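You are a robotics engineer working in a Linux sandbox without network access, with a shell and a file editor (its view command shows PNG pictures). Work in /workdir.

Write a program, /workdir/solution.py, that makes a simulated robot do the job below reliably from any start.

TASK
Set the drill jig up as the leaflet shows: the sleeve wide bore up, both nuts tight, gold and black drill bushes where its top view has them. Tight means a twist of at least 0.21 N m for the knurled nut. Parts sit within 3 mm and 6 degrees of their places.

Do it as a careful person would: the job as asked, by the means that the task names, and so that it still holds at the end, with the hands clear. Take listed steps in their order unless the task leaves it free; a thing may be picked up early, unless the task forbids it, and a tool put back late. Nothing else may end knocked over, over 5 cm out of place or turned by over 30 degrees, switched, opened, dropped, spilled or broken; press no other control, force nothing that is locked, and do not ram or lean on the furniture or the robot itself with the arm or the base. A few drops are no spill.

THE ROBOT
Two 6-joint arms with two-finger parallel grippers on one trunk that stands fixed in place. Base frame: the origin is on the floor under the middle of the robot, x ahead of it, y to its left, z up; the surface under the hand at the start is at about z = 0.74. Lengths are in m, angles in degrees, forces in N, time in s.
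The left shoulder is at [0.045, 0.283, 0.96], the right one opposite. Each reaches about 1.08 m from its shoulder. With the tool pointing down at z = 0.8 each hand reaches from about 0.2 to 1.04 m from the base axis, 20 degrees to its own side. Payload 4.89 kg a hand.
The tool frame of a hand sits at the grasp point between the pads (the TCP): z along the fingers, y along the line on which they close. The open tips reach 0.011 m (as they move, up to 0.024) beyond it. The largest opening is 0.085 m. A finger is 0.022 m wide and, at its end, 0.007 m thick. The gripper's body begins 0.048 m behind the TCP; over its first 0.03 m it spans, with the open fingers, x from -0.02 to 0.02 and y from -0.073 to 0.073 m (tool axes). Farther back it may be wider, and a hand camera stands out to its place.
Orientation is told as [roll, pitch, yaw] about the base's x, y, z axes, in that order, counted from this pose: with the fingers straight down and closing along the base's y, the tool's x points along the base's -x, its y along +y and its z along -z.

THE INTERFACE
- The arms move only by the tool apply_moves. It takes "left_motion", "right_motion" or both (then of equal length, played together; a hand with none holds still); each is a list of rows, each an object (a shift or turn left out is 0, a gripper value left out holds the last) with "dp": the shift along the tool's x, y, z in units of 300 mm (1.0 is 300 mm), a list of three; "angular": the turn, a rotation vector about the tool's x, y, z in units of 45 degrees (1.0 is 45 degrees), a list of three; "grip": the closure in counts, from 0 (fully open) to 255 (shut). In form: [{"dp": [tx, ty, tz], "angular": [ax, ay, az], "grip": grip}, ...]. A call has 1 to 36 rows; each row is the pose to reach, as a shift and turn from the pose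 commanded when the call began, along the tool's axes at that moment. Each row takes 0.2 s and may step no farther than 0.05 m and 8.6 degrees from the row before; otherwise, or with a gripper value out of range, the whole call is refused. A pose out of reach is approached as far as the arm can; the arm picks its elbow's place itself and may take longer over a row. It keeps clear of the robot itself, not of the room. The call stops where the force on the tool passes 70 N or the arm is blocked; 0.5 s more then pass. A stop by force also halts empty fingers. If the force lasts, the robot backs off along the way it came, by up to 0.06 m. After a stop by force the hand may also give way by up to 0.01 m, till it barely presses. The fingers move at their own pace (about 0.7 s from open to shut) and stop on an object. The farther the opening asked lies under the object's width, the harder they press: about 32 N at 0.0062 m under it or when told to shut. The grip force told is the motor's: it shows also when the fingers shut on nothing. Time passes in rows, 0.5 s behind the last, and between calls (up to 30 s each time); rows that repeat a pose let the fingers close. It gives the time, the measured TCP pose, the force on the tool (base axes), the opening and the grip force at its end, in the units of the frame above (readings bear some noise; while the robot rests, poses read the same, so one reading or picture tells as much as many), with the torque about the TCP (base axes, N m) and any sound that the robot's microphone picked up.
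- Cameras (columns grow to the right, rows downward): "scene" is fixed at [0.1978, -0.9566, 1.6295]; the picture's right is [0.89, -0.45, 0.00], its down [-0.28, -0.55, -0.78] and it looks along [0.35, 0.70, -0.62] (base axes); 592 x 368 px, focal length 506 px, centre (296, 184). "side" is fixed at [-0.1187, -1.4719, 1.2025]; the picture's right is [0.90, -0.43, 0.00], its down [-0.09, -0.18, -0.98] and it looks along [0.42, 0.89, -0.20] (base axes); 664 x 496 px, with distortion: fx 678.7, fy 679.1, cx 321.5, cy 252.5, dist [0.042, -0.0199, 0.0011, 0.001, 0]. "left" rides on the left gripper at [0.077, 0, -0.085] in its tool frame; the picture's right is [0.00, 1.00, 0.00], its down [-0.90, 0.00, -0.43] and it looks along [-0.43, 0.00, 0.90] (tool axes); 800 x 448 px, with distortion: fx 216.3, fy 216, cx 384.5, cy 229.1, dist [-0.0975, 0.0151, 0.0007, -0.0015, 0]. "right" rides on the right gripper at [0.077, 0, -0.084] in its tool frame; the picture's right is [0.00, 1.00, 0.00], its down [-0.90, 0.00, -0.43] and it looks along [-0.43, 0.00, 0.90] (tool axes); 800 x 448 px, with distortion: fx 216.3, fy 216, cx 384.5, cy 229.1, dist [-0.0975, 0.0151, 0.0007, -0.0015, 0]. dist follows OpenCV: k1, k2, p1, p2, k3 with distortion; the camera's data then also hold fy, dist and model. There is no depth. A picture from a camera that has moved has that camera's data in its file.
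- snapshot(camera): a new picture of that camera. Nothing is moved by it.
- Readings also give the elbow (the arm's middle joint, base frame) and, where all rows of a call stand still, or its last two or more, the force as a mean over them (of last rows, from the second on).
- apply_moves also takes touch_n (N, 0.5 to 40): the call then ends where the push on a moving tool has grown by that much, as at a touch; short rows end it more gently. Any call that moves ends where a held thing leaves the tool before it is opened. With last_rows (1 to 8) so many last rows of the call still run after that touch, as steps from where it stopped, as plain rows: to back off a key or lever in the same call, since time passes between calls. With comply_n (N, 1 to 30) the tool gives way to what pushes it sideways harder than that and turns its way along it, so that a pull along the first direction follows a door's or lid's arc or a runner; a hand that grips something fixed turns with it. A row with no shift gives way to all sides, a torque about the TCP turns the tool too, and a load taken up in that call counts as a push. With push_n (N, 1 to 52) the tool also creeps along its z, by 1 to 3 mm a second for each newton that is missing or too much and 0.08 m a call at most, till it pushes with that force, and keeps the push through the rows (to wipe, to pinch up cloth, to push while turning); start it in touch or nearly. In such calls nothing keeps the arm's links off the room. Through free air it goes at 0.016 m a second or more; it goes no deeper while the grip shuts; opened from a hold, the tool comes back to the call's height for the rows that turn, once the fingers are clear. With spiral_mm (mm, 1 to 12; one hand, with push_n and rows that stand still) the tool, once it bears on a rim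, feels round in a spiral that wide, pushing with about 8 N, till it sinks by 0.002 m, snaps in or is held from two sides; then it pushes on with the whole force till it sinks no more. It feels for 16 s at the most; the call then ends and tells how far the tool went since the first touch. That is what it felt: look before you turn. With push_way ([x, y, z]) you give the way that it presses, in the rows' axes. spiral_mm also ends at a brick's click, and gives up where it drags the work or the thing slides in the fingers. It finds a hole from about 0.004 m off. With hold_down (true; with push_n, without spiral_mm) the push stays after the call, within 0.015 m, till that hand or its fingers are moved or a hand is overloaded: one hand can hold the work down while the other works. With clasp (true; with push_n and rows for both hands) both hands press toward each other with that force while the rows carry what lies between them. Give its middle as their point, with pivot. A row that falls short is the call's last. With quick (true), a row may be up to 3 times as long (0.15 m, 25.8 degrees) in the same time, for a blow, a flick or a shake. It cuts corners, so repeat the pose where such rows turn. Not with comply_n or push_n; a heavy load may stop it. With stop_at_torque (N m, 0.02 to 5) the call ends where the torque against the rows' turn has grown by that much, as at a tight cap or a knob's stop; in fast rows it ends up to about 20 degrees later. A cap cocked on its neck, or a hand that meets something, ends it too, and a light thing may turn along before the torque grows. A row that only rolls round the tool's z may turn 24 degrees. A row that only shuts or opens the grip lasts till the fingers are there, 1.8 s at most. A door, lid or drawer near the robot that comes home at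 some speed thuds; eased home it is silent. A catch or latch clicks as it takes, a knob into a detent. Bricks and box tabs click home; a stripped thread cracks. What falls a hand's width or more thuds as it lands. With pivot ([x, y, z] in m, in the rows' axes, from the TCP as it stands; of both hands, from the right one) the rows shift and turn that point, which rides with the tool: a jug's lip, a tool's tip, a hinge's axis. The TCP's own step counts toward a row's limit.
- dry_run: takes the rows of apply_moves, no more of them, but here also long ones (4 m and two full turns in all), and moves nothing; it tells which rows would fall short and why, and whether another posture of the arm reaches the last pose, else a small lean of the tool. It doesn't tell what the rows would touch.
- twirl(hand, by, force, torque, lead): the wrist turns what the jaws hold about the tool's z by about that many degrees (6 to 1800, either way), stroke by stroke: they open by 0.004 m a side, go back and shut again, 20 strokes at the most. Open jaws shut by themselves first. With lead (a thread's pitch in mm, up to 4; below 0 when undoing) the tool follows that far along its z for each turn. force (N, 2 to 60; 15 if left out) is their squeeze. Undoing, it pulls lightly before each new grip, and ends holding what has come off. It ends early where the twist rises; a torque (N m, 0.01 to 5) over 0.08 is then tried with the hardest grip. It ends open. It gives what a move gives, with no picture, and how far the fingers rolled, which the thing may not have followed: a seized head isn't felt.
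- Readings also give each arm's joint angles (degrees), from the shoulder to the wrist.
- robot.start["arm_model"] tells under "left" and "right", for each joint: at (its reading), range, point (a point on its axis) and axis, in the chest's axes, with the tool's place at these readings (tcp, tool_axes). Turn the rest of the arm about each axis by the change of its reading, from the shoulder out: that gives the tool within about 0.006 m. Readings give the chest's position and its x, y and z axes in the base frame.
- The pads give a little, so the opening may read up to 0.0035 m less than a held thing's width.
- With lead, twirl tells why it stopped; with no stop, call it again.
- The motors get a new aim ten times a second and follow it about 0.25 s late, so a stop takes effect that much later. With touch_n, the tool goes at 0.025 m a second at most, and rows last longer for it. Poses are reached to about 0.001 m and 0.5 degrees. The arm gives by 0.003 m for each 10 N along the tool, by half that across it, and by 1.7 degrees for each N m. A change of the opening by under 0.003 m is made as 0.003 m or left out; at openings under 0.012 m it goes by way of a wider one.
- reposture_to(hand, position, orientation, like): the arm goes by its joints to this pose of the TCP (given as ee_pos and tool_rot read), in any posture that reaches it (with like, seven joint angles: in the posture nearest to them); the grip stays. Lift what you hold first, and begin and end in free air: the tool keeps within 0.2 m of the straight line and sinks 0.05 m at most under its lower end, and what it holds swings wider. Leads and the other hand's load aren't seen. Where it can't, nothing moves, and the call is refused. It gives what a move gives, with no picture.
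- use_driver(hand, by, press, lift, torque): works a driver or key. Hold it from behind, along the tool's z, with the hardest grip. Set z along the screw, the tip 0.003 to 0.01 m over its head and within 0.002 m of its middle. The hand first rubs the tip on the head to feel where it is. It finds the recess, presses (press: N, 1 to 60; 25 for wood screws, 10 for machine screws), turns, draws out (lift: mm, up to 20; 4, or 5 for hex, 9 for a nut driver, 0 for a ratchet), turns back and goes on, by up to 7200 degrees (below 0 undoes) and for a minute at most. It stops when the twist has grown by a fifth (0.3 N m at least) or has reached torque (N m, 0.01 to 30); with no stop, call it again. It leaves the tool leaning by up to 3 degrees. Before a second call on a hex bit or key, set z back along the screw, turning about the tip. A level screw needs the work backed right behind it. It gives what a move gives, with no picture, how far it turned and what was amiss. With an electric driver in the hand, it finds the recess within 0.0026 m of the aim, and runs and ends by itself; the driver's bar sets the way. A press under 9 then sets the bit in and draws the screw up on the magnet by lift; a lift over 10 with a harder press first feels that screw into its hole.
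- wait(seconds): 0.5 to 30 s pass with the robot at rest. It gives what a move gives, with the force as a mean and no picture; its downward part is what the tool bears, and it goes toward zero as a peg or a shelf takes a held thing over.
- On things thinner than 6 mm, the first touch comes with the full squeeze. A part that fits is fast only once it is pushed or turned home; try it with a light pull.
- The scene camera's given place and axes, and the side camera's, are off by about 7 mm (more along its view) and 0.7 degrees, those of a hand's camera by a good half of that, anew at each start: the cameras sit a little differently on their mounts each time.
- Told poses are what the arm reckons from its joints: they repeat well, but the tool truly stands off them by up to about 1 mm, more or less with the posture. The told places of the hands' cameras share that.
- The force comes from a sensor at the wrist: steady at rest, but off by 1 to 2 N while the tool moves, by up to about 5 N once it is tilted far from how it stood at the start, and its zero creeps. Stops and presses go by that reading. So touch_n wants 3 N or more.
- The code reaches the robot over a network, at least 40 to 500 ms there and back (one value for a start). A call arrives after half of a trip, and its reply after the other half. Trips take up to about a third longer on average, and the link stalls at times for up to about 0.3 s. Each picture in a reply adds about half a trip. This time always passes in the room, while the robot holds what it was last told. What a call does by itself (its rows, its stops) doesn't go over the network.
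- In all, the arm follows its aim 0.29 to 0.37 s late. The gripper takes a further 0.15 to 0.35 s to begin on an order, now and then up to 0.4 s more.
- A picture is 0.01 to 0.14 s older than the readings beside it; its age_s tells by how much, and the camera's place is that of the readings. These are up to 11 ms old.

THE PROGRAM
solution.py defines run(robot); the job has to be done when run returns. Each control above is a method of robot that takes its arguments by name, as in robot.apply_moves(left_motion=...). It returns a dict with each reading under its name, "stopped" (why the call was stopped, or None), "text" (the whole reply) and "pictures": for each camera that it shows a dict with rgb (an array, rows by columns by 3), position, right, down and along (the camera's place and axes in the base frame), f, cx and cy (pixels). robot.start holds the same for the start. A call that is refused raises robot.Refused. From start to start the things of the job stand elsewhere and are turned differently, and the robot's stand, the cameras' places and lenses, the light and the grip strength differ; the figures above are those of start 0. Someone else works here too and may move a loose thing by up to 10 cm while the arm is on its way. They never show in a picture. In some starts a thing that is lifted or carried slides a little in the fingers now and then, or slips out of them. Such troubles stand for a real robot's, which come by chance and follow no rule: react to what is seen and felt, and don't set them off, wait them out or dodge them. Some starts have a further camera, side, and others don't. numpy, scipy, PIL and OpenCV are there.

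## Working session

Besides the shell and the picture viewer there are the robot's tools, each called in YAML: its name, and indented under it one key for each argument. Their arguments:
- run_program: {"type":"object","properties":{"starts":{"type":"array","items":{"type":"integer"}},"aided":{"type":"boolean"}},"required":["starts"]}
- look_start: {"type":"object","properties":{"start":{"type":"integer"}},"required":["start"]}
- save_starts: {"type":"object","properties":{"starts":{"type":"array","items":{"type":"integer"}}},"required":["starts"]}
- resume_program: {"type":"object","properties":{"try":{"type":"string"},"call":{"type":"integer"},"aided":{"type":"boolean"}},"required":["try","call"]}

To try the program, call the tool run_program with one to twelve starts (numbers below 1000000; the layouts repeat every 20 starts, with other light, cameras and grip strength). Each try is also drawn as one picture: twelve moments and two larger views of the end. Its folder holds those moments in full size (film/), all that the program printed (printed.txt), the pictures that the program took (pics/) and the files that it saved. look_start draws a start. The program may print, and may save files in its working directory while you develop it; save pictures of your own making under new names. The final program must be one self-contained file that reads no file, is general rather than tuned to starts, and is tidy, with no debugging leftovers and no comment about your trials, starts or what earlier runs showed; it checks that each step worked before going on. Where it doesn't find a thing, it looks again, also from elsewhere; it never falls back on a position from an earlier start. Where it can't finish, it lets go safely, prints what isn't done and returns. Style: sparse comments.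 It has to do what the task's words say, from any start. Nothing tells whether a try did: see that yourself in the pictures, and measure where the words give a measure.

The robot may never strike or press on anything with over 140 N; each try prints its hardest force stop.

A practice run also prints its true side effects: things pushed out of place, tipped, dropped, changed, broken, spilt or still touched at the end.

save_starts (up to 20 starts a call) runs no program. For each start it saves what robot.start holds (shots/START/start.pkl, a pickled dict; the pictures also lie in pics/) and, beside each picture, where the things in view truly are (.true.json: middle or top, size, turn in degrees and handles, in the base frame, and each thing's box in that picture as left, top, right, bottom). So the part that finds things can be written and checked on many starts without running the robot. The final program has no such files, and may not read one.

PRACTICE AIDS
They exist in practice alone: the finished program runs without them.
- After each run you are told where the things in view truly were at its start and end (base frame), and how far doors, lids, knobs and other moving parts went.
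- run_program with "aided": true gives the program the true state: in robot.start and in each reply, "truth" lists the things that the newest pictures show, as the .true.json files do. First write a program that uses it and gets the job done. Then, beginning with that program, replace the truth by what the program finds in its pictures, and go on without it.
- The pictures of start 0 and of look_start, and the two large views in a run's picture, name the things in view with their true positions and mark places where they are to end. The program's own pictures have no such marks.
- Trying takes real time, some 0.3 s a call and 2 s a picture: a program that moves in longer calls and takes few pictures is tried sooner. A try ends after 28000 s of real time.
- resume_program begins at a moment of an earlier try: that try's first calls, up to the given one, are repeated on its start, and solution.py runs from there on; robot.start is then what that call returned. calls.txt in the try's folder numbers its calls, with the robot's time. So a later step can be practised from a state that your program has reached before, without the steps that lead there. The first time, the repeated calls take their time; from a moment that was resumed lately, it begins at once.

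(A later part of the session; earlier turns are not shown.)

```bash
cd /workdir; ls; wc -l src/*.py; cat src/e_plan.py
```

```text
dev
pics
runs
shots
solution.py
src
src_bak1
src_bak2
start0
  226 src/a_shapes.py
  297 src/b_vision.py
  353 src/c_scene.py
  259 src/d_arm.py
  190 src/e_plan.py
  438 src/f_job.py
  165 src/z_dev.py
 1928 total

# ---------------------------------------------------------------- ways to hold a part

Plan = namedtuple('Plan', 'hand hold opening pick target seated')
RISES = (2.5 * MM, 8 * MM)  # how far above its place a part may be let go


class Seat:
    """A part's place on the jig. Its foot goes down from the height entry to the height foot (mm)."""

    def __init__(self, kind, x, y, foot, entry):
        self.kind, self.depth, self.part = kind, (entry - foot) * MM, None
        self.place = np.array([x, y, foot]) * MM + (kind.half - BASE.half) * UP

    def on(self, jig):
        return Thing(self.kind, jig.world(self.place), jig.axes)


def holding(hold, thing):
    """The tool's pose when a part, held like this, is where the thing is."""
    axes = thing.axes @ hold.axes.T
    return tool_pose(thing.centre - axes @ hold.centre, axes)


def holds(kind, pitches, asides=(0,)):
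    """Places of a part in the tool's axes, with the fingers at these angles to its axis, and their costs.

    asides: by how many mm the fingers may stand to one side of it."""
    middle, half = kind.body.centre, kind.body.half[2]
    line = middle + np.arange(MM / 2 - half, half, MM)[:, None] * UP
    for pitch, aside in product(pitches, asides):
        axes = (turn([0, np.radians(pitch), 0]) @ FINGERS_DOWN).T
        if pitch:
            shifts = product((-0.7, -0.35, 0, 0.35, 0.7), (-3, 0, 3, 7))
            options = [(middle + along * max(half, 0.008) * UP + depth * MM * axes[2], 1.0) for along, depth in shifts]
        else:
            options = [((kind.tips + rise * MM) * UP, rise / 3) for rise in (0, 2.3, 5)]
        for tips, cost in options:
            tips = tips + aside * MM * axes[0]
            x, _, z = ((line - tips) @ axes.T).T
            contact = np.sum((np.abs(x) < 0.010) & (z < (-1.5 * MM if pitch else 0))) * MM
            if contact >= min(0.006, half):
                cost += abs(aside) / 7 + bool(pitch) * 0.008 / contact
                yield cost, Thing(kind, tip_reach(kind.width) * UP - axes @ tips, axes)


def end_holds(kind):
    """The same for a lying part that is taken by its ends."""
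    for sign, aside, depth, slant in product(SIGNS, (0, -4, 4, -7.5, 7.5), (3, 0.4 * kind.width / MM), (0, -20, 20)):
        axes = np.array([[0, -sign, 0], [0, 0, sign], [-1, 0, 0]]) @ turn(np.radians(slant) * UP)
        centre = [aside * MM, 0, tip_reach(2 * kind.half) - depth * MM]
        yield abs(aside) / 7 + abs(slant) / 20 + 3 / depth, Thing(kind, centre, axes)


def look_alikes(thing):
    """The turns of a thing that leave it the same; a round one that lies keeps its y axis level."""
    for axes in (thing.axes, thing.axes * [1, -1, -1])[:1 + thing.kind.two_way]:
        if not thing.kind.body.round:
            spins = (0, np.pi)
        elif abs(axes[2, 2]) > 0.97:
            spins = np.radians(np.arange(0, 360, 15))
        else:
            spins = np.arctan2(axes[2, 1], axes[2, 0]) + np.array([0, np.pi])
        yield from (Thing(thing.kind, thing.centre, axes @ turn(spin * UP)) for spin in spins)


class Planner:
    def __init__(self, scene):
        self.scene, self.failed = scene, []

    def ranked(self, hand, hold, things, openings, rise=0.0):
        """The poses in which the hand has room at one of these things, best first: cost, pose, opening, thing."""
        others, found = self.scene.things(), []
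        for thing in (alike for thing in things for alike in look_alikes(thing)):
            if (thing.axes @ hold.axes.T)[2, 2] > -0.55:
                continue
            pose = shifted(holding(hold, thing), rise * UP)
            around = [other for other in others if norm(other.centre - thing.centre) > 1e-6]
            shut = hand.gaps(pose, hold.span, around)
            tried = sum(norm((pose - old)[:3]) < 0.01 and norm((pose - old)[3:]) < 20 for old in self.failed)
            if abs(pose[5]) > 165 or shut.min() < 0.5 * MM or tried > 1:
                continue
            for extra, opening in enumerate(openings):
                gaps = np.r_[shut, hand.gaps(pose, opening, around)]
                if gaps.min() > 0.5 * MM:
                    cost = np.exp(-gaps / 0.004).sum() / 2 + 0.6 * extra + 0.2 * (pose[5] / 110) ** 4 + 0.7 * tried
                    found.append((cost, pose, opening, thing))
        return sorted(found, key=lambda option: option[0])

    def spots(self, hand, kind, rest, near):
        """The part resting like this on a free stretch of the table."""
        scene = self.scene
        points = grid(np.arange(scene.low[0] + 0.09, scene.base.centre[0] + 0.1, 0.02),
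                      scene.base.centre[1] + hand.outward * np.arange(-0.1, 0.45, 0.02), scene.level).reshape(-1, 3)
        others = [other for other in scene.things() if norm(other.centre - near) > 1e-6]
        room = np.min([other.distance(points + 0.01 * UP) for other in others], 0)
        worth = np.minimum(room, kind.reach + 0.08) - 0.1 * norm((points - near)[:, :2], axis=1)
        height = kind.width / 2 if rest is LYING else kind.half
        yaws = np.arange(0, 360, 30) if rest is LYING or kind is PLATE else (0,)
        for _ in range(2):
            point = points[worth.argmax()]
            worth[norm(points - point, axis=1) < 0.1] = -np.inf
            for yaw in np.radians(yaws):
                thing = Thing(kind, point + height * UP, turn(yaw * UP) @ rest)
                free = all(other.distance(thing.skin).min() > 0.015 for other in others if other.near(thing, 0.02))
                if free and (rest is not LYING or self.can_raise(hand, thing)):
                    yield thing

    def can_raise(self, hand, thing):
        slanted = (next(holds(thing.kind, [pitch]))[1] for pitch in (-50, 50))
        return any(hand.can_reach(pose) for hold in slanted
                   for _, pose, _, _ in self.ranked(hand, hold, [thing], [thing.kind.width + 0.013], 0.01))

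    def best(self, hand, part, ways, targets, seated):
        options = []
        for cost, hold in ways:
            picks = self.ranked(hand, hold, [part], [min(hold.span + extra, WIDE_OPEN) for extra in (0.013, 0.006)])
            for rise in RISES[:2 - seated] if picks else ():
                places = self.ranked(hand, hold, targets, [hold.span + 0.007], rise)
                for pick, place in product(picks[:10], places[:10]):
                    total = cost + pick[0] + place[0] + abs(pick[1][5] - place[1][5]) / 900 + rise / MM
                    options.append((total, Plan(hand, hold, pick[2], pick[1], place[3], seated), place[1]))
                if places:
                    break
        verdicts = {}
        for _, plan, place in sorted(options, key=lambda option: option[0]):
            for pose in (plan.pick, place):
                if id(pose) not in verdicts:
                    verdicts[id(pose)] = hand.can_reach(pose)
                if not verdicts[id(pose)]:
                    break
            else:
                return plan
        return None

    @staticmethod
    def stages(part):
        """Holds, each set with how the part then rests on the table (None: in its seat), the most direct first."""
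        kind = part.kind

        def ways(pitches, asides=(0,)):
            return list(holds(kind, {sign * pitch for pitch in pitches for sign in SIGNS}, asides))

        if kind is PLATE or not part.leans:
            yield None, ways([0])
            yield None, ways({PILLAR: (20, 40, 50), PLATE: (15, 30)}.get(kind, ()))
        rests = [(UPRIGHT, (0, 20, 40, 50))] * (kind is not PILLAR)
        rests += [(LYING, (20, 40, 50, 70, 90, 130, 140)), (INVERTED, (180,))] * (kind not in (PLATE, WASHER))
        for (rest, pitches), asides in product(rests, ([0], [-7, 7])):
            yield rest, ways(pitches, asides)
        if kind not in (PLATE, WASHER, SLEEVE):
            yield LYING, list(end_holds(kind))

    def plan(self, hands, part, seat):
        """Straight to the seat if that can be done, else to the table, turned as far toward upright as possible."""
        for (rest, ways), hand in product(self.stages(part), hands):
            targets = [seat.on(hand.jig)] if rest is None else list(self.spots(hand, part.kind, rest, part.centre))
            if plan := self.best(hand, part, ways, targets, rest is None):
                return plan
        return None

    def drag(self, hands, part):
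        """A hand, its pose with the shut fingertips at the part's top, and the shift that takes it into the open."""
        skin, others = part.skin, self.scene.things(part)

        def room(shift):
            gaps = [min(other.distance(skin + share * shift).min() for other in others) for share in (0.2, 0.5, 1)]
            return sum(np.minimum(gaps, 0.02)) - (part.centre[0] + shift[0] < self.scene.low[0] + 0.05)

        ways = np.outer(SIGNS, unit(part.axes[:, 2] * [1, 1, 0])) if part.on_edge else compass(16)
        shifts = sorted(0.035 * ways, key=room, reverse=True)[:3]
        top = skin[skin[:, 2] > skin[:, 2].max() - MM].mean(0) + tip_reach(0.007) * UP
        for shift, lean, hand in product(shifts, (0, 15, 30), hands):
            start = top - 0.65 * shift - 0.002 * UP if part.on_edge else top + shift / 10
            axes = turn(np.radians(lean) * np.cross(UP, unit(shift)))
            poses = [tool_pose(start, axes @ turn(np.radians(yaw) * UP) @ FINGERS_DOWN) for yaw in range(-120, 121, 15)]
            gaps = [min(hand.gaps(end, 0.007, others).min() for end in (pose, shifted(pose, shift))) for pose in poses]
            for index in np.argsort(gaps)[::-1]:
                if gaps[index] > MM and hand.can_reach(poses[index]):
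                    return hand, poses[index], shift
        raise Trouble(f'there is no room to get at the {part.kind.name}')

    def put_aside(self, hand):
        """A place on the table for the part in the hand."""
        for rest, rise in product((UPRIGHT, LYING, INVERTED), RISES):
            spots = self.spots(hand, hand.hold.kind, rest, hand.pose[:3])
            for _, pose, _, target in self.ranked(hand, hand.hold, spots, [hand.hold.span + 0.007], rise):
                if hand.can_reach(pose):
                    return target
        raise Trouble(f'there is no room to put the {hand.hold.kind.name} down')
```

```bash
cd /workdir; cat src/f_job.py
```

```text
# ---------------------------------------------------------------- the job

PLATE_FOOT, PLATE_TOP, NUT_FOOT, THREAD_START = 59, 73, 77, 85
THREAD_PITCH, RUN_DOWN = 1.25, (THREAD_START - NUT_FOOT) * MM
SNUG, TIGHT, AMPLE, FIRM = 0.12, 0.23, 0.28, 0.33  # twists, N m


class Job:
    def __init__(self, robot):
        self.robot, self.scene = robot, Scene()
        self.hands = [Hand(robot, side, self.scene) for side in ('right', 'left')]
        self.planner = Planner(self.scene)
        self.setbacks = (Trouble, robot.Refused, ValueError, IndexError, cv2.error)  # the last three: a failed fit
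        self.seats = [Seat(SLEEVE, 0, 0, BASE_TOP, BOSS_TOP)]
        self.seats += [Seat(PILLAR, s * PILLAR_HOLE, 0, 8, BASE_TOP) for s in SIGNS]
        self.seats += [Seat(SPACER, s * STUD, 0, BASE_TOP, STUD_TOP) for s in SIGNS]
        self.seats += [Seat(PLATE, 0, 0, PLATE_FOOT, STUD_TOP)]
        self.seats += [Seat(WASHER, s * STUD, 0, PLATE_TOP, STUD_TOP) for s in SIGNS]
        self.seats += [Seat(NUT, s * STUD, 0, THREAD_START, STUD_TOP) for s in SIGNS]

    def use(self, hand):
        for other in self.hands:
            if other is not hand:
                other.park()
        return hand

    def hands_for(self, point):
        """Both hands, the better placed one first."""
        return sorted(self.hands, key=lambda hand: -hand.outward * point[1] - 0.05 * (not hand.parked))

    def attempt(self, step, tries):
        """Repeats a step until it has gone through and returned something."""
        for number in range(tries):
            try:
                if result := step(number):
                    return result
            except self.setbacks as trouble:
                print(f'Trying again: {trouble}.')
                self.recover()
        raise Unfinished('a step failed again and again')

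    def recover(self):
        for hand in self.hands:
            for number in range(5):
                try:
                    hand.refresh()
                    if hand.part and number < 3:
                        self.set_down(hand, self.planner.put_aside(hand))
                    elif hand.part:
                        self.lower(hand, np.r_[hand.pose[:2], self.scene.level, hand.pose[3:]])
                    hand.back_off()
                    break
                except self.setbacks as trouble:
                    print(f'Also: {trouble}.')

    # ------------------------------------------------------------ looking

    def views(self, hand, eyes, count=None):
        """Pictures from those of these places of the camera, each with the hand's yaw, that there is room for."""
        self.use(hand)
        views = (hand.view_from(hand.aim([x, y, self.scene.level + height], yaw)) for x, y, height, yaw in eyes)
        return list(islice(filter(None, views), count))

    def find_jig(self, number):
        scene, views = self.scene, []
        for hand in self.hands[::-1]:
            views += self.views(hand, [(0.45 + 0.06 * number * (-1) ** number, hand.outward * y, 0.53, 0)
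                                       for y in (0.24, 0.08)])
        scene.base = scene.find_base(views)
        scene.survey_room(views)
        return True

    def gauge(self, hand, number):
        """Measures the jig's base, and with it the hand's camera, by sight and touch. Returns the wider views."""
        scene = self.scene
        x, y, _ = scene.base.centre
        height, hand.camera.lens[:] = 0.205 + 0.015 * number, 0
        close = self.views(hand, [(x, y + 0.03, height, -90), (x - 0.07, y, height, 0), (x, y - 0.03, height, 90)])
        if len(close) < 2:
            raise Trouble("the jig's base can't be seen from near by")
        base, spread = scene.find_base(close) if number else scene.base, [0.01, 0.01, 0, 0, 0, 0.05]
        base, share = fit_edges(base, close, spread, (24, 18, 13, 9, 6, 4, 2, 1.5), calibrate=True)
        if share < 0.75 - 0.1 * number:
            raise Trouble("the jig's base is not clear")
        boss = base.world((BOSS_TOP * MM - BASE.half) * UP)
        base.centre[2] += hand.feel(boss, base.axes, 0.015) - boss[2]
        wide = self.sweep(hand, number)
        hand.jig, _ = fit_edges(base, close + wide, spread, (5, 3, 2, 1.5), calibrate=True)
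        scene.base = Thing(BASE, np.mean([other.jig.centre for other in self.hands if other.jig], 0), base.axes)
        scene.level = scene.base.centre[2] - BASE.half
        return wide

    def sweep(self, hand, number):
        """Pictures of this hand's half of the table."""
        x, y, _ = self.scene.base.centre
        dx, dy, yaw = ((0, 0, 0), (0.05, 0.06, 25), (-0.04, -0.05, -25))[number % 3]
        places = ((0.09, 0.09), (-0.15, 0.09), (-0.15, 0.32), (0.09, 0.32))
        return self.views(hand, [(x + u + dx, y + hand.outward * (v + dy), 0.28, yaw) for u, v in places])

    def open_seats(self):
        """Where a part might be in place already."""
        seats = [seat for seat in self.seats if not seat.part]
        kinds = (GOLD_BUSH, BLACK_BUSH) if seats[0].kind in (GOLD_BUSH, BLACK_BUSH) else (seats[0].kind,)
        return [Thing(kind, seat.on(self.scene.base).centre - depth * UP, UPRIGHT)
                for seat in seats if seat.kind in kinds
                for kind in kinds for depth in ((0, RUN_DOWN) if kind is NUT else (0,))]

    def survey(self, number, views=None):
        hands = sorted(self.hands, key=lambda hand: hand.parked)
        views = views or [view for hand in hands for view in self.sweep(hand, number)]
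        self.scene.update(views, self.scene.low, self.scene.high, self.open_seats())

    def search(self, number):
        """Sweeps the table up to twice more, from elsewhere, while something hasn't been seen."""
        if number > 1 or not any(thing.lost for thing in (self.scene.holder, *self.scene.loose)):
            return True
        return self.survey(number + 1)

    def read_leaflet(self, number):
        leaflet = self.scene.leaflet
        target = leaflet.world(np.array([0.07 + 0.07 * (number // 3), (-0.08, 0.08, 0)[number % 3], 0]))
        hand = self.use(self.hands_for(target)[0])
        yaw = np.degrees(np.arctan2(-leaflet.axes[0, 1], leaflet.axes[1, 1]))
        away = turn(np.radians(yaw) * UP) @ [-0.75, 0, 0.66]
        view = hand.view_from(hand.aim(target + 0.2 * away, yaw, -25))
        if not view:
            raise Trouble("the leaflet can't be seen from near by")
        return self.scene.read_bushes(view)

    def prepare(self):
        scene, views = self.scene, []
        self.attempt(self.find_jig, 4)
        for hand in self.hands:
            views += self.attempt(partial(self.gauge, hand), 4)
        with suppress(Trouble):
            scene.survey_room(views)
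        for (ahead, left), kind in sorted(self.attempt(self.read_leaflet, 9).items()):
            self.seats.append(Seat(kind, left * BUSH_HOLE, -ahead * BUSH_HOLE, PLATE_FOOT, PLATE_TOP))
        scene.holder, *scene.loose = (unseen(kind) for kind in (HOLDER, *(seat.kind for seat in self.seats)))
        self.survey(0, views)
        self.attempt(self.search, 3)

    def close_views(self, point, number, count=2):
        hand = self.hands_for(point)[0]
        yaw = (0, 30, -30, 60, -60)[number % 5]
        height = max(0.2, self.scene.floor(point) - self.scene.level + 0.17)
        offsets = ((-0.035, 0.07), (-0.035, -0.07), (-0.12, 0), (-0.1, -0.15), (0.03, -0.17), (-0.16, -0.08))
        places = [(point + turn(np.radians(yaw) * UP) @ [ahead, out * hand.outward, 0])[:2] for ahead, out in offsets]
        places[:2] = sorted(places[:2], key=lambda place: norm(place - hand.pose[:2]))
        views = self.views(hand, [(*place, height, yaw) for place in places], count)
        if len(views) < 2:
            raise Trouble('there is no room for a close look')
        return views

    def locate(self, seat, number):
        """The loose part for this seat, seen just now from near by."""
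        scene, surveys = self.scene, 0
        goal, parts = seat.on(scene.base).centre, [part for part in scene.loose if part.kind is seat.kind]
        for part in parts:
            if not part.lost and scene.misses(part) > 1:
                part.lost = True
                self.survey(number)
        for look in range(number, number + 10):
            part = min(parts, key=lambda p: (p.lost and not p.dropped, not p.dropped, norm(p.centre - goal)))
            if not part.lost or part.dropped:
                point, dropped, part.dropped = part.centre, part.dropped, False
                views = self.close_views(point, look, 3 if dropped or part.tilt > 5 else 2)
                if not part.lost and not scene.shows(part, views):
                    views += self.close_views(point, look + 2, 3)
                    part.lost = not scene.shows(part, views)
                scene.update(views, point[:2] - 0.12, point[:2] + 0.12, self.open_seats())
                if part.lost and dropped:
                    self.survey(look)
                elif not part.lost and norm((part.centre - point)[:2]) < 0.04:
                    return part
            elif surveys < 5:
                surveys += 1
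                self.survey(number + surveys)
            else:
                raise Unfinished(f'a {seat.kind.name} is not to be found')
        raise Trouble(f'the {seat.kind.name} is not clear from near by')

    def sighted(self, part, view):
        """The part where this picture shows it, if that is about where it is expected."""
        others = [other for other in self.scene.things(part) if other.near(part, 0.05)]
        match = Match(part, [view], others)
        fit, share = fit_edges(part, [view], ON_TOP, (4, 2, 1.5), others)
        on_edges = norm(fit.centre - part.centre) < 0.004 and share > 0.5
        if part.tilt > 10 and part.kind is not PLATE:
            best = match.climb(moves_of(part, False))
            return part if on_edges or best.quality() > 0.2 and norm(best.thing.centre - part.centre) < 0.007 else None
        quality = match.quality()
        if on_edges and quality > 0:
            return fit
        return part if quality > 0.55 else None

    # ------------------------------------------------------------ handling

    def pick(self, plan, part):
        hand = self.use(plan.hand)
        self.planner.failed.append(plan.pick)
        hover = drawn_back(plan.pick, 0.045)
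        hand.travel(hover, plan.opening)
        hand.settle(hover, MM)
        seen = self.sighted(part, hand.look())
        if not seen:
            raise Trouble(f'the {part.kind.name} is no longer where it was')
        axes = seen.axes @ part.axes.T if part.kind is PLATE else np.eye(3)
        pose = tool_pose(seen.centre + axes @ (plan.pick[:3] - part.centre), axes @ tool_axes(plan.pick))
        if part.kind is WASHER and part.tilt + norm(pose[3:5]) < 8:
            # Even if the fingertips then brush the top below: held any higher, it may turn over between them.
            pose[2] = seen.centre[2] + WASHER.tips + tip_reach(WASHER.width)
        hand.settle(drawn_back(pose, 0.035))
        touched = hand.move(drawn_back(pose, 0.004), pose, step=(0.004, 0.001), touch_n=6)
        if norm((hand.pose - pose)[:3]) > (0.003 if touched else 0.005):
            raise Trouble(f'the fingers did not get round the {part.kind.name}')
        if touched:
            hand.move(drawn_back(hand.pose, MM))
        hand.set_fingers(255)
        if not -0.004 < hand.width - plan.hold.span < 0.003:
            hand.set_fingers(closure(max(plan.opening, hand.width + 0.005)))
            raise Trouble(f'the fingers did not close on the {part.kind.name}')
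        centre = (seen.centre - hand.pose[:3]) @ tool_axes(hand.pose)
        hand.part, hand.hold, part.lost = part, Thing(part.kind, centre * [1, 0, 1], plan.hold.axes), True
        if hand.move(shifted(hand.pose, 0.02 * UP), step=0.005, touch_n=25):
            self.release(hand)
            raise Trouble(f'the {part.kind.name} is caught')
        self.planner.failed.pop()

    def release(self, hand):
        part, hand.part = hand.part, None
        part.adopt(hand.carried(hand.pose))
        hand.set_fingers(closure(hand.hold.span + 0.007))
        hand.go(drawn_back(hand.pose, 0.012), drawn_back(hand.pose, 0.045), step=(0.004, 0.02))

    def lower(self, hand, pose):
        """Lets go where the part first touches on the way down to this pose."""
        hand.move(shifted(pose, 0.009 * UP), pose, step=(0.002, 0.001), touch_n=4)
        hand.move(shifted(hand.pose, 0.5 * MM * UP))
        self.release(hand)

    def set_down(self, hand, target):
        part, pose = hand.part, holding(hand.hold, target)
        self.planner.failed.append(pose)
        hand.travel(shifted(pose, (0.02 + hand.headroom) * UP))
        self.lower(hand, shifted(pose, -0.003 * UP))
        self.planner.failed.pop()
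        part.adopt(target)

    def check_hold(self, hand):
        """Looks whether the plate has slid or swung in the fingers."""
        view, held, axes = hand.look(), hand.carried(hand.pose), tool_axes(hand.pose)
        fit, share = fit_edges(held, [view], IN_FINGERS, (12, 8, 5, 3, 2, 1.5), frame=axes)
        if share > 0.55 and norm(fit.skin - held.skin, axis=1).max() > 0.002:
            hand.hold = Thing(PLATE, (fit.centre - hand.pose[:3]) @ axes, axes.T @ fit.axes)
        if fit.tilt > 5 if share > 0.55 else Match(held, [view], ()).quality() < 0.6:
            raise Trouble('the plate has slid in the fingers')

    def insert(self, hand, target, depth):
        """Brings the part in the hand down into its seat."""
        hand.travel(shifted(holding(hand.hold, target), (depth + 0.018 + hand.headroom) * UP))
        if target.kind is PLATE:
            self.check_hold(hand)
        pose = holding(hand.hold, target)
        hand.settle(shifted(pose, (depth + 0.008) * UP))
        heights = sorted({depth + 0.003, max(depth - 0.004, 0.003), 0.003, -0.002}, reverse=True)
        steps = [0.001 if height < 0 or depth - 0.005 < height < depth else 0.003 for height in heights]
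        hand.move(*(shifted(pose, height * UP) for height in heights), step=steps, touch_n=4 if depth < 0.01 else 8)
        entered, sunk = max(0.0025, min(0.008, depth - 0.006)), np.inf
        for width in (3, 5):
            short = hand.pose[2] - pose[2]
            if short < 0.0025 or short < entered and sunk < 0.002:
                break
            hand.move(hand.pose, hand.pose, hand.pose, push_n=12, spiral_mm=width,
                      push_way=(-UP @ tool_axes(hand.pose)).tolist())
            sunk = pose[2] + short - hand.pose[2]
        if hand.pose[2] - pose[2] > entered or norm((hand.pose - pose)[:2]) > 0.0065:
            raise Trouble(f'the {target.kind.name} did not go in')

    def drag_out(self, part):
        """Draws a part that leaves the fingers no room into the open, or pushes over one that stands on its edge."""
        hand, pose, shift = self.planner.drag(self.hands_for(part.centre), part)
        self.use(hand).travel(drawn_back(pose, 0.04), 0.007)
        part.dropped = True
        hand.move(drawn_back(pose, 0.008), drawn_back(pose, -0.004), step=(0.004, 0.001), touch_n=4)
        hand.move(shifted(hand.pose, shift), step=0.003, **{'touch_n' if part.on_edge else 'push_n': 5})
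        hand.go(drawn_back(hand.pose, 0.04), step=0.01)

    def feel_top(self, hand, seat):
        """How far the part in this seat stands above where it should end."""
        top = seat.on(self.use(hand).jig).centre + (seat.kind.half - RUN_DOWN * (seat.kind is NUT)) * UP
        proud = hand.feel(top, hand.jig.axes, 0.016) - top[2]
        if proud < -0.0025:
            raise Trouble(f'the {seat.kind.name} is not in its seat')
        return proud

    def reach_round_nut(self, hand, seat, proud):
        hand.hold = next(holds(NUT, [0]))[1]
        pose = holding(hand.hold, Thing(NUT, seat.on(hand.jig).centre + (proud - RUN_DOWN) * UP, UPRIGHT))
        self.use(hand).travel(drawn_back(pose, 0.03), NUT.width + 0.012)
        hand.settle(drawn_back(pose, 0.025))
        if hand.move(pose, step=0.003, touch_n=6):
            raise Trouble('a finger met something beside the nut')

    def pull_tight(self, hand):
        """Turns the nut on with the hardest grip, till it is firm or the fingers slip. Returns the twist."""
        hand.go(np.r_[hand.pose[:3], 0, 0, np.clip(hand.pose[5], 0, 90)])
        zero, twists = hand.read('torque')[2], []
        hand.set_fingers(255)
        if abs(hand.width - NUT.width) > 0.004:
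            hand.set_fingers(closure(NUT.width + 0.012))
            raise Trouble('the fingers did not close on the nut')
        while len(twists) < 28 and max(twists, default=0) < zero + FIRM:
            hand.go(hand.pose - [0, 0, 0, 0, 0, 2.5])
            twists.append(hand.read('torque')[2])
        hand.set_fingers(closure(NUT.width + 0.012))
        twist = max(twists) - (zero + hand.read('torque')[2]) / 2
        print(f'The nut took a twist of {twist:.2f} N m.')
        return twist

    def twist(self, hand, snug=False):
        """Runs the nut between the fingers down, unless it is snug already, and tightens it."""
        hand.part, twists = None, []
        for _ in range(9):
            if snug:
                twists.append(self.pull_tight(hand))
                if max(twists) > (AMPLE if len(twists) < 3 else TIGHT):
                    return hand.go(shifted(hand.pose, 0.04 * UP), step=0.01)
            snug = hand.note(self.robot.twirl(hand=hand.side, by=1080, torque=SNUG, lead=THREAD_PITCH))
        raise Trouble('the nut does not get tight')

    def undo(self, hand, nut):
        for _ in range(3):
            hand.note(self.robot.twirl(hand=hand.side, by=-1080, force=40, lead=-THREAD_PITCH))
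            if abs(hand.width - NUT.width) < 0.004:
                hand.part, nut.lost = nut, True
                return

    def tighten(self, hand, seat, nut):
        """Runs a nut down and feels whether it has come all the way; one that has jammed is taken off again."""
        nut.adopt(seat.on(self.scene.base))
        nut.dropped = True
        if not hand.part:
            self.reach_round_nut(hand, seat, self.feel_top(hand, seat))
        self.twist(hand)
        proud = self.feel_top(hand, seat)
        if proud > 0.0025:
            self.reach_round_nut(hand, seat, proud)
            self.undo(hand, nut)
            raise Trouble(f'the nut jammed {proud / MM:.0f} mm too high')
        nut.centre[2] -= RUN_DOWN
        for other in self.seats:
            if other.kind is NUT and other.part:
                self.reach_round_nut(hand, other, 0)
                self.twist(hand, snug=True)
        nut.dropped = False

    def confirm(self, hand, seat, part, look):
        """Makes sure that the part is in its seat: by its edges or, failing that, by touch."""
        part.adopt(seat.on(hand.jig))
        seen = self.sighted(part, hand.look()) if look else part
        part.lost = part.dropped = True
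        self.scene.doubts.append(part.centre)
        doubtful = seen is part and seat.kind in (PILLAR, GOLD_BUSH, BLACK_BUSH)
        if not seen or doubtful and self.feel_top(hand, seat) > 0.0025:
            raise Trouble(f'the {seat.kind.name} is not in its seat')
        self.scene.doubts.pop()
        part.adopt(seat.on(self.scene.base))

    def fill(self, seat, number):
        """One step toward having a part in this seat. True once it is there."""
        part = self.locate(seat, number)
        offset = part.centre - seat.on(self.scene.base).centre
        hand = self.hands_for(part.centre)[0]
        away = norm(offset[:2]) > 0.004 or not -0.01 < offset[2] < 0.004 or part.tilt > 5
        if away:
            self.scene.doubts.append(part.centre)
            plan = not part.on_edge and self.planner.plan(self.hands_for(part.centre), part, seat)
            if not plan:
                return self.drag_out(part)
            hand = plan.hand
            self.pick(plan, part)
            self.scene.doubts.pop()
            if not plan.seated:
                return self.set_down(hand, plan.target)
            self.insert(hand, plan.target, seat.depth)
        if seat.kind is NUT:
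            self.tighten(hand, seat, part)
        else:
            if away:
                self.release(hand)
            self.confirm(hand, seat, part, look=away)
        self.scene.loose.remove(part)
        self.scene.fitted.append(part)
        seat.part = part
        return True

    def look_over(self, number):
        """A last look from above. A seat whose nut or bush doesn't show counts as open again."""
        scene = self.scene
        views = self.close_views(scene.base.centre, number)
        for seat in self.seats:
            if seat.kind in (NUT, GOLD_BUSH, BLACK_BUSH) and not any(self.sighted(seat.part, view) for view in views):
                print(f'A {seat.kind.name} does not show in its seat.')
                scene.fitted.remove(seat.part)
                scene.loose.append(seat.part)
                seat.part.dropped, seat.part = True, None
        return True

    def run(self):
        self.prepare()
        for _ in range(2):
            for seat in self.seats:
                if not seat.part:
                    self.attempt(partial(self.fill, seat), 20)
            self.attempt(self.look_over, 3)
            if all(seat.part for seat in self.seats):
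                return
        raise Unfinished("the last look doesn't show every part in its seat")

    def leave(self):
        """Puts down what is still held, and takes the hands clear."""
        self.recover()
        for hand in self.hands * 2:
            with suppress(*self.setbacks):
                hand.park()


def run(robot):
    job = Job(robot)
    try:
        job.run()
    except Unfinished as reason:
        left = [seat.kind.name for seat in job.seats if not seat.part]
        print(f'Not done, because {reason}. Still to fit: {", ".join(left)}.')
    finally:
        job.leave()
```

```bash
cd /workdir; cat src/d_arm.py; cat dev/t25.py; cat dev/mk.sh
```

```text
# ---------------------------------------------------------------- the arms

FINGERS_DOWN = np.diag([-1.0, 1.0, -1.0])
WIDE_OPEN = 0.085
TRUNK_FRONT = 0.16  # a wrist behind this may meet the trunk or the other arm


def tool_axes(pose):
    return Rotation.from_euler('xyz', pose[3:], degrees=True).as_matrix() @ FINGERS_DOWN


def tool_pose(tcp, axes):
    return np.r_[tcp, Rotation.from_matrix(axes @ FINGERS_DOWN).as_euler('xyz', degrees=True)]


def shifted(pose, shift):
    return pose + np.r_[shift, 0, 0, 0]


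def drawn_back(pose, length):
    return shifted(pose, -length * tool_axes(pose)[:, 2])


def closure(width):
    return int(np.clip(round((WIDE_OPEN - width) / 0.000333), 0, 255))


@cache
def hand_skin(width):
    """Points on the gripper and its camera, in the tool's axes."""
    gap, tip = width / 2 / MM, tip_reach(width) / MM
    widest = 62 + 0.28 * gap
    finger = [(22, gap, gap + 8, tip - 38, tip, 5), (28, gap, gap + 31, tip - 60, tip - 39, 9),
              (40, gap / 2 + 4, (gap + 31 + widest) / 2, tip - 78, tip - 60, 10)]
    boxes = [(Solid((wide, outer - inner), back, front, at=(0, side * (inner + outer) / 2)), step)
             for wide, inner, outer, back, front, step in finger for side in SIGNS]
    boxes += [(Solid((40, 2 * widest), -90, -52), 11), (Solid((80, 80), -215, -88), 20),
              (Solid((66, 60), -130, -79, at=(69, 0)), 12), (Solid((30, 44), -130, -78, at=(-45, 0)), 12)]
    return np.vstack([box.skin(step * MM) for box, step in boxes])


class Linkage:
    """The arm's joints, to tell what it reaches and where its links then are."""

    def __init__(self, model, start):
        chest, axes = np.array(start['chest position']), np.array(start['chest axes']).T
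        self.at, self.range = np.radians(model['at']), np.radians(model['range'])
        self.points, self.axes = np.array(model['point']) @ axes.T + chest, np.array(model['axis']) @ axes.T
        self.tcp, self.tool = axes @ model['tcp'] + chest, axes @ np.array(model['tool_axes']).T

    def forward(self, joints):
        rotation, shift, points, axes = np.eye(3), np.zeros(3), [], []
        for point, axis, angle in zip(self.points, self.axes, joints - self.at):
            points.append(rotation @ point + shift)
            axes.append(rotation @ axis)
            rotation = turn(axes[-1] * angle) @ rotation
            shift = points[-1] - rotation @ point
        return np.array(points), np.array(axes), rotation @ self.tcp + shift, rotation @ self.tool

    def links(self, pose):
        """Points along the forearm and wrist with the tool at this pose; None if it is out of easy reach."""
        joints, wanted = self.at.copy(), tool_axes(pose)
        for _ in range(40):
            points, axes, tcp, tool = self.forward(joints)
            error = np.r_[pose[:3] - tcp, 0.3 * cv2.Rodrigues(wanted @ tool.T)[0].ravel()]
            if norm(error) < 0.002:
                break
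            jacobian = np.c_[np.cross(axes, tcp - points), 0.3 * axes].T
            change = jacobian.T @ np.linalg.solve(jacobian @ jacobian.T + 2e-4 * np.eye(6), error)
            joints += change / max(1, np.abs(change).max() / 0.3)
        else:
            return None
        slack = np.minimum(joints - self.range[:, 0], self.range[:, 1] - joints)[np.ptp(self.range, axis=1) > 0]
        if slack.min() < np.radians(8) or abs(np.sin(joints[5])) < 0.35:
            return None
        if points[4:, 0].min() < TRUNK_FRONT:
            return None
        return np.vstack([np.linspace(a, b, 5) for a, b in zip(points[3:-1], points[4:])])


class Hand:
    def __init__(self, robot, side, scene):
        self.robot, self.side, self.scene = robot, side, scene
        self.outward = 1 if side == 'left' else -1
        self.linkage = Linkage(robot.start['arm_model'][side], robot.start)
        self.reading, self.camera = robot.start, Camera()
        self.part = self.hold = None  # the part in the fingers, and its place in the tool's axes
        self.jig = None  # the jig's base as this arm reckons it
        self.parked = False

    def read(self, name):
        return np.array(self.reading[f'{self.side}_{name}'], float)

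    @property
    def width(self):
        return round(float(self.read('width')), 3)

    @property
    def pose(self):
        pose = np.r_[self.read('ee_pos'), self.read('tool_rot')]
        change = self.read('joint angles') - np.degrees(self.linkage.at)
        yaw = self.robot.start[self.side + '_tool_rot'][2] + (change * self.linkage.axes[:, 2])[[0, -1]].sum()
        pose[5] += 360 * round((yaw - pose[5]) / 360)
        return pose

    @property
    def headroom(self):
        """The long plate is carried higher, for it may swing in the fingers."""
        return 0.03 if self.part and self.part.kind is PLATE else 0.0

    def carried(self, pose):
        axes = tool_axes(pose)
        return Thing(self.hold.kind, pose[:3] + axes @ self.hold.centre, axes @ self.hold.axes)

    def rows(self, poses, grip=None):
        now = self.pose
        axes = tool_axes(now)
        return [{'dp': (axes.T @ (pose - now)[:3] / 0.3).tolist(),
                 'angular': (Rotation.from_matrix(axes.T @ tool_axes(pose)).as_rotvec(degrees=True) / 45).tolist(),
                 **({} if grip is None else {'grip': grip})} for pose in poses]

    def note(self, reply):
        """Takes in a reply. Raises Trouble if the part has left the fingers."""
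        self.reading = reply
        if self.part and ('left the tool' in (reply['stopped'] or '') or self.width < self.hold.span - 0.005):
            part, self.part = self.part, None
            part.centre, part.dropped = self.carried(self.pose).centre, True
            raise Trouble(f'the {part.kind.name} slipped from the fingers')
        return reply['stopped']

    def move(self, *way, step=0.045, grip=None, **options):
        """Goes straight from pose to pose; step may be given for each. Returns why it stopped, if it did."""
        poses = [self.pose]
        for goal, length in zip(way, np.broadcast_to(step, len(way))):
            change = goal - poses[-1]
            count = int(np.ceil(max(norm(change[:3]) / length, norm(change[3:]) / 7.5, 1)))
            poses += list(np.linspace(poses[-1], goal, count + 1)[1:])
        poses, self.parked = poses[1:], False
        while poses:
            stop = self.note(self.robot.apply_moves(**{self.side + '_motion': self.rows(poses[:36], grip)}, **options))
            if stop:
                return stop
            poses = poses[36:]
            if poses and norm((poses[0] - self.pose)[:3]) > 0.049:
                return 'the arm fell short'
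        return None

    def go(self, *way, **options):
        """A move through free air."""
        stop = self.move(*way, **options)
        if stop or norm((self.pose - way[-1])[:3]) > 0.012:
            raise Trouble(f'the {self.side} arm did not get there: {stop or "out of reach"}')

    def settle(self, pose, tolerance=0.35 * MM):
        for _ in range(3):
            error = self.pose - pose
            if norm(error[:2]) < tolerance and abs(error[2]) < 2 * tolerance and np.abs(error[3:]).max() < 0.35:
                break
            self.go(pose, pose)

    def set_fingers(self, grip):
        self.move(self.pose, grip=grip)

    def look(self):
        picture = self.robot.snapshot(camera=self.side)['pictures'][self.side]
        pose = self.pose
        return View(picture, self.camera, (pose[:3], tool_axes(pose)), self.width, self.scene)

    def gaps(self, pose, width, things, load=None):
        """The hand's least distance from each solid nearby, from the table and from the walls."""
        points = hand_skin(round(width, 3)) @ tool_axes(pose).T + pose[:3]
        if load:
            points = np.vstack([points, load.skin[::3]])
        gaps = list(self.scene.walls(points).min(1))
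        for thing in things:
            near = points[norm(points - thing.centre, axis=1) < thing.kind.reach + 0.025]
            if len(near):
                local = thing.local(near)
                gaps += [solid.distance(local).min() for solid in thing.kind.solids]
        return np.array(gaps)

    def can_reach(self, pose):
        """Whether the arm gets there, and to just behind and above, with its links clear of the room."""
        behind = drawn_back(pose, 0.045)
        for trial in (pose, behind, shifted(behind, 0.04 * UP)):
            links = self.linkage.links(trial)
            if links is None:
                return False
            gaps = [self.scene.walls(links)] + [thing.distance(links) for thing in self.scene.things()]
            if min(gap.min() for gap in gaps) < 0.064:
                return False
        return True

    def travel(self, goal, opening=None):
        """Goes to a pose over the top of everything in the way; with a part, no higher than it has to."""
        start, things = self.pose, self.scene.things()
        width = max(self.width, opening or 0)
        count = int(max(norm((goal - start)[:2]) / 0.025, norm((goal - start)[3:]) / 7.5)) + 2
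        way = np.linspace(start, goal, count)
        if self.part:
            way[1:, 2] = min(start[2], goal[2] - self.headroom)
        for pose in way:
            left, right, back = np.minimum(self.gaps(pose, width, ())[1:], 0)
            pose[:2] += back, left - right
            for _ in range(60):
                gaps = self.gaps(pose, width, things, self.part and self.carried(pose))
                if gaps[0] > 0.045 and np.all(gaps[4:] > 0.016):
                    break
                pose[2] += 0.008
        need = maximum_filter(way[:, 2], 3) + self.headroom
        need[-1] = max(need[-1], goal[2])
        way[:, 2] = np.minimum(np.maximum.accumulate(need), np.maximum.accumulate(need[::-1])[::-1])
        if way[0, 2] > start[2] + 0.004 and start[2] < self.scene.level + 0.2:
            self.go(way[0], step=0.03)
        way = way[1:] if self.part else np.vstack([way[2:-1:2], way[-1]])
        self.go(*way, goal, goal, step=0.03 if self.part else 0.045, grip=None if opening is None else closure(opening))

    def aim(self, eye, yaw=0.0, pitch=0.0):
        """The pose that puts the camera at a place."""
        pose = np.r_[eye, 0, pitch, yaw]
        return shifted(pose, -tool_axes(pose) @ [0.077, 0, -0.085])

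    def view_from(self, pose):
        """A picture from this pose, or from a little higher; None if there is no room."""
        for _ in range(4):
            if self.gaps(pose, WIDE_OPEN, self.scene.things()).min() > 0.014:
                if not self.can_reach(pose):
                    return None
                self.travel(pose, WIDE_OPEN)
                return self.look()
            pose = shifted(pose, 0.02 * UP)
        return None

    def feel(self, point, axes, margin):
        """The height of a small top near this point, by a touch of the fingertips."""
        yaw = (np.degrees(np.arctan2(axes[1, 0], axes[0, 0])) - self.pose[5] + 90) % 180 - 90 + self.pose[5]
        pose = np.r_[point + tip_reach(0.007) * UP, 0, 0, yaw if abs(yaw) < 130 else yaw - 180 * np.sign(yaw)]
        self.travel(shifted(pose, (margin + 0.02) * UP), 0.007)
        self.settle(shifted(pose, margin * UP), MM)
        touched = self.move(shifted(pose, -0.012 * UP), step=0.001, touch_n=4)
        height = self.pose[2] - tip_reach(self.width)
        self.go(shifted(self.pose, 0.04 * UP), step=0.02)
        if not touched:
            raise Trouble('the fingertips felt nothing where they should')
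        return height

    def refresh(self):
        self.note(self.robot.wait(seconds=1))

    def back_off(self):
        if self.pose[2] < self.scene.level + 0.16:
            self.move(drawn_back(self.pose, 0.05), step=0.01, touch_n=15)

    def park(self):
        if not self.parked:
            self.travel(np.array([0.36, self.outward * 0.33, 1.34, 0, 0, 0]), WIDE_OPEN)
            self.parked = True

from rp import *
def setup(name,n=None):
    R=Run(name); S=scene(R.views[n or max(R.views)]['scene'])
    class Rb: start=R.log[0][2]
    H=[Hand(Rb,s,S) for s in ('left','right')]
    for h in H: h.jig=S.base
    return R,S,H
if __name__=='__main__':
    R,S,H=setup('030_start614')
    for h in H:
        for pose in ([0.528,0.502,0.762,0,0,5],[0.528,0.502,0.807,0,0,5],[0.438,0.478,0.762,0,0,5],[0.528,0.502,0.762,15,0,5],[0.528,0.502,0.762,0,15,5],[0.528,0.502,0.762,0,-15,5],[0.528,0.502,0.762,0,-30,5],[0.528,0.502,0.762,0,30,5]):
            pose=np.array(pose,float); L=h.linkage.links(pose)
            print(h.side,pose,None if L is None else (S.walls(L).min(1).round(3),L[::5].round(3).tolist(),L[-1].round(3)),h.gaps(pose,0.071,()).round(3))
    print(R.log[0][2]['arm_model']['left'])
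#!/bin/sh
# no argument: dev/sol.py only; "dev": also solution.py with the harness; "final": solution.py clean
cd /workdir/src && cat [a-y]_*.py > /workdir/dev/sol.py
[ "$1" = dev ] && cat /workdir/dev/sol.py z_dev.py $2 > /workdir/solution.py
[ "$1" = final ] && cp /workdir/dev/sol.py /workdir/solution.py
exit 0
```

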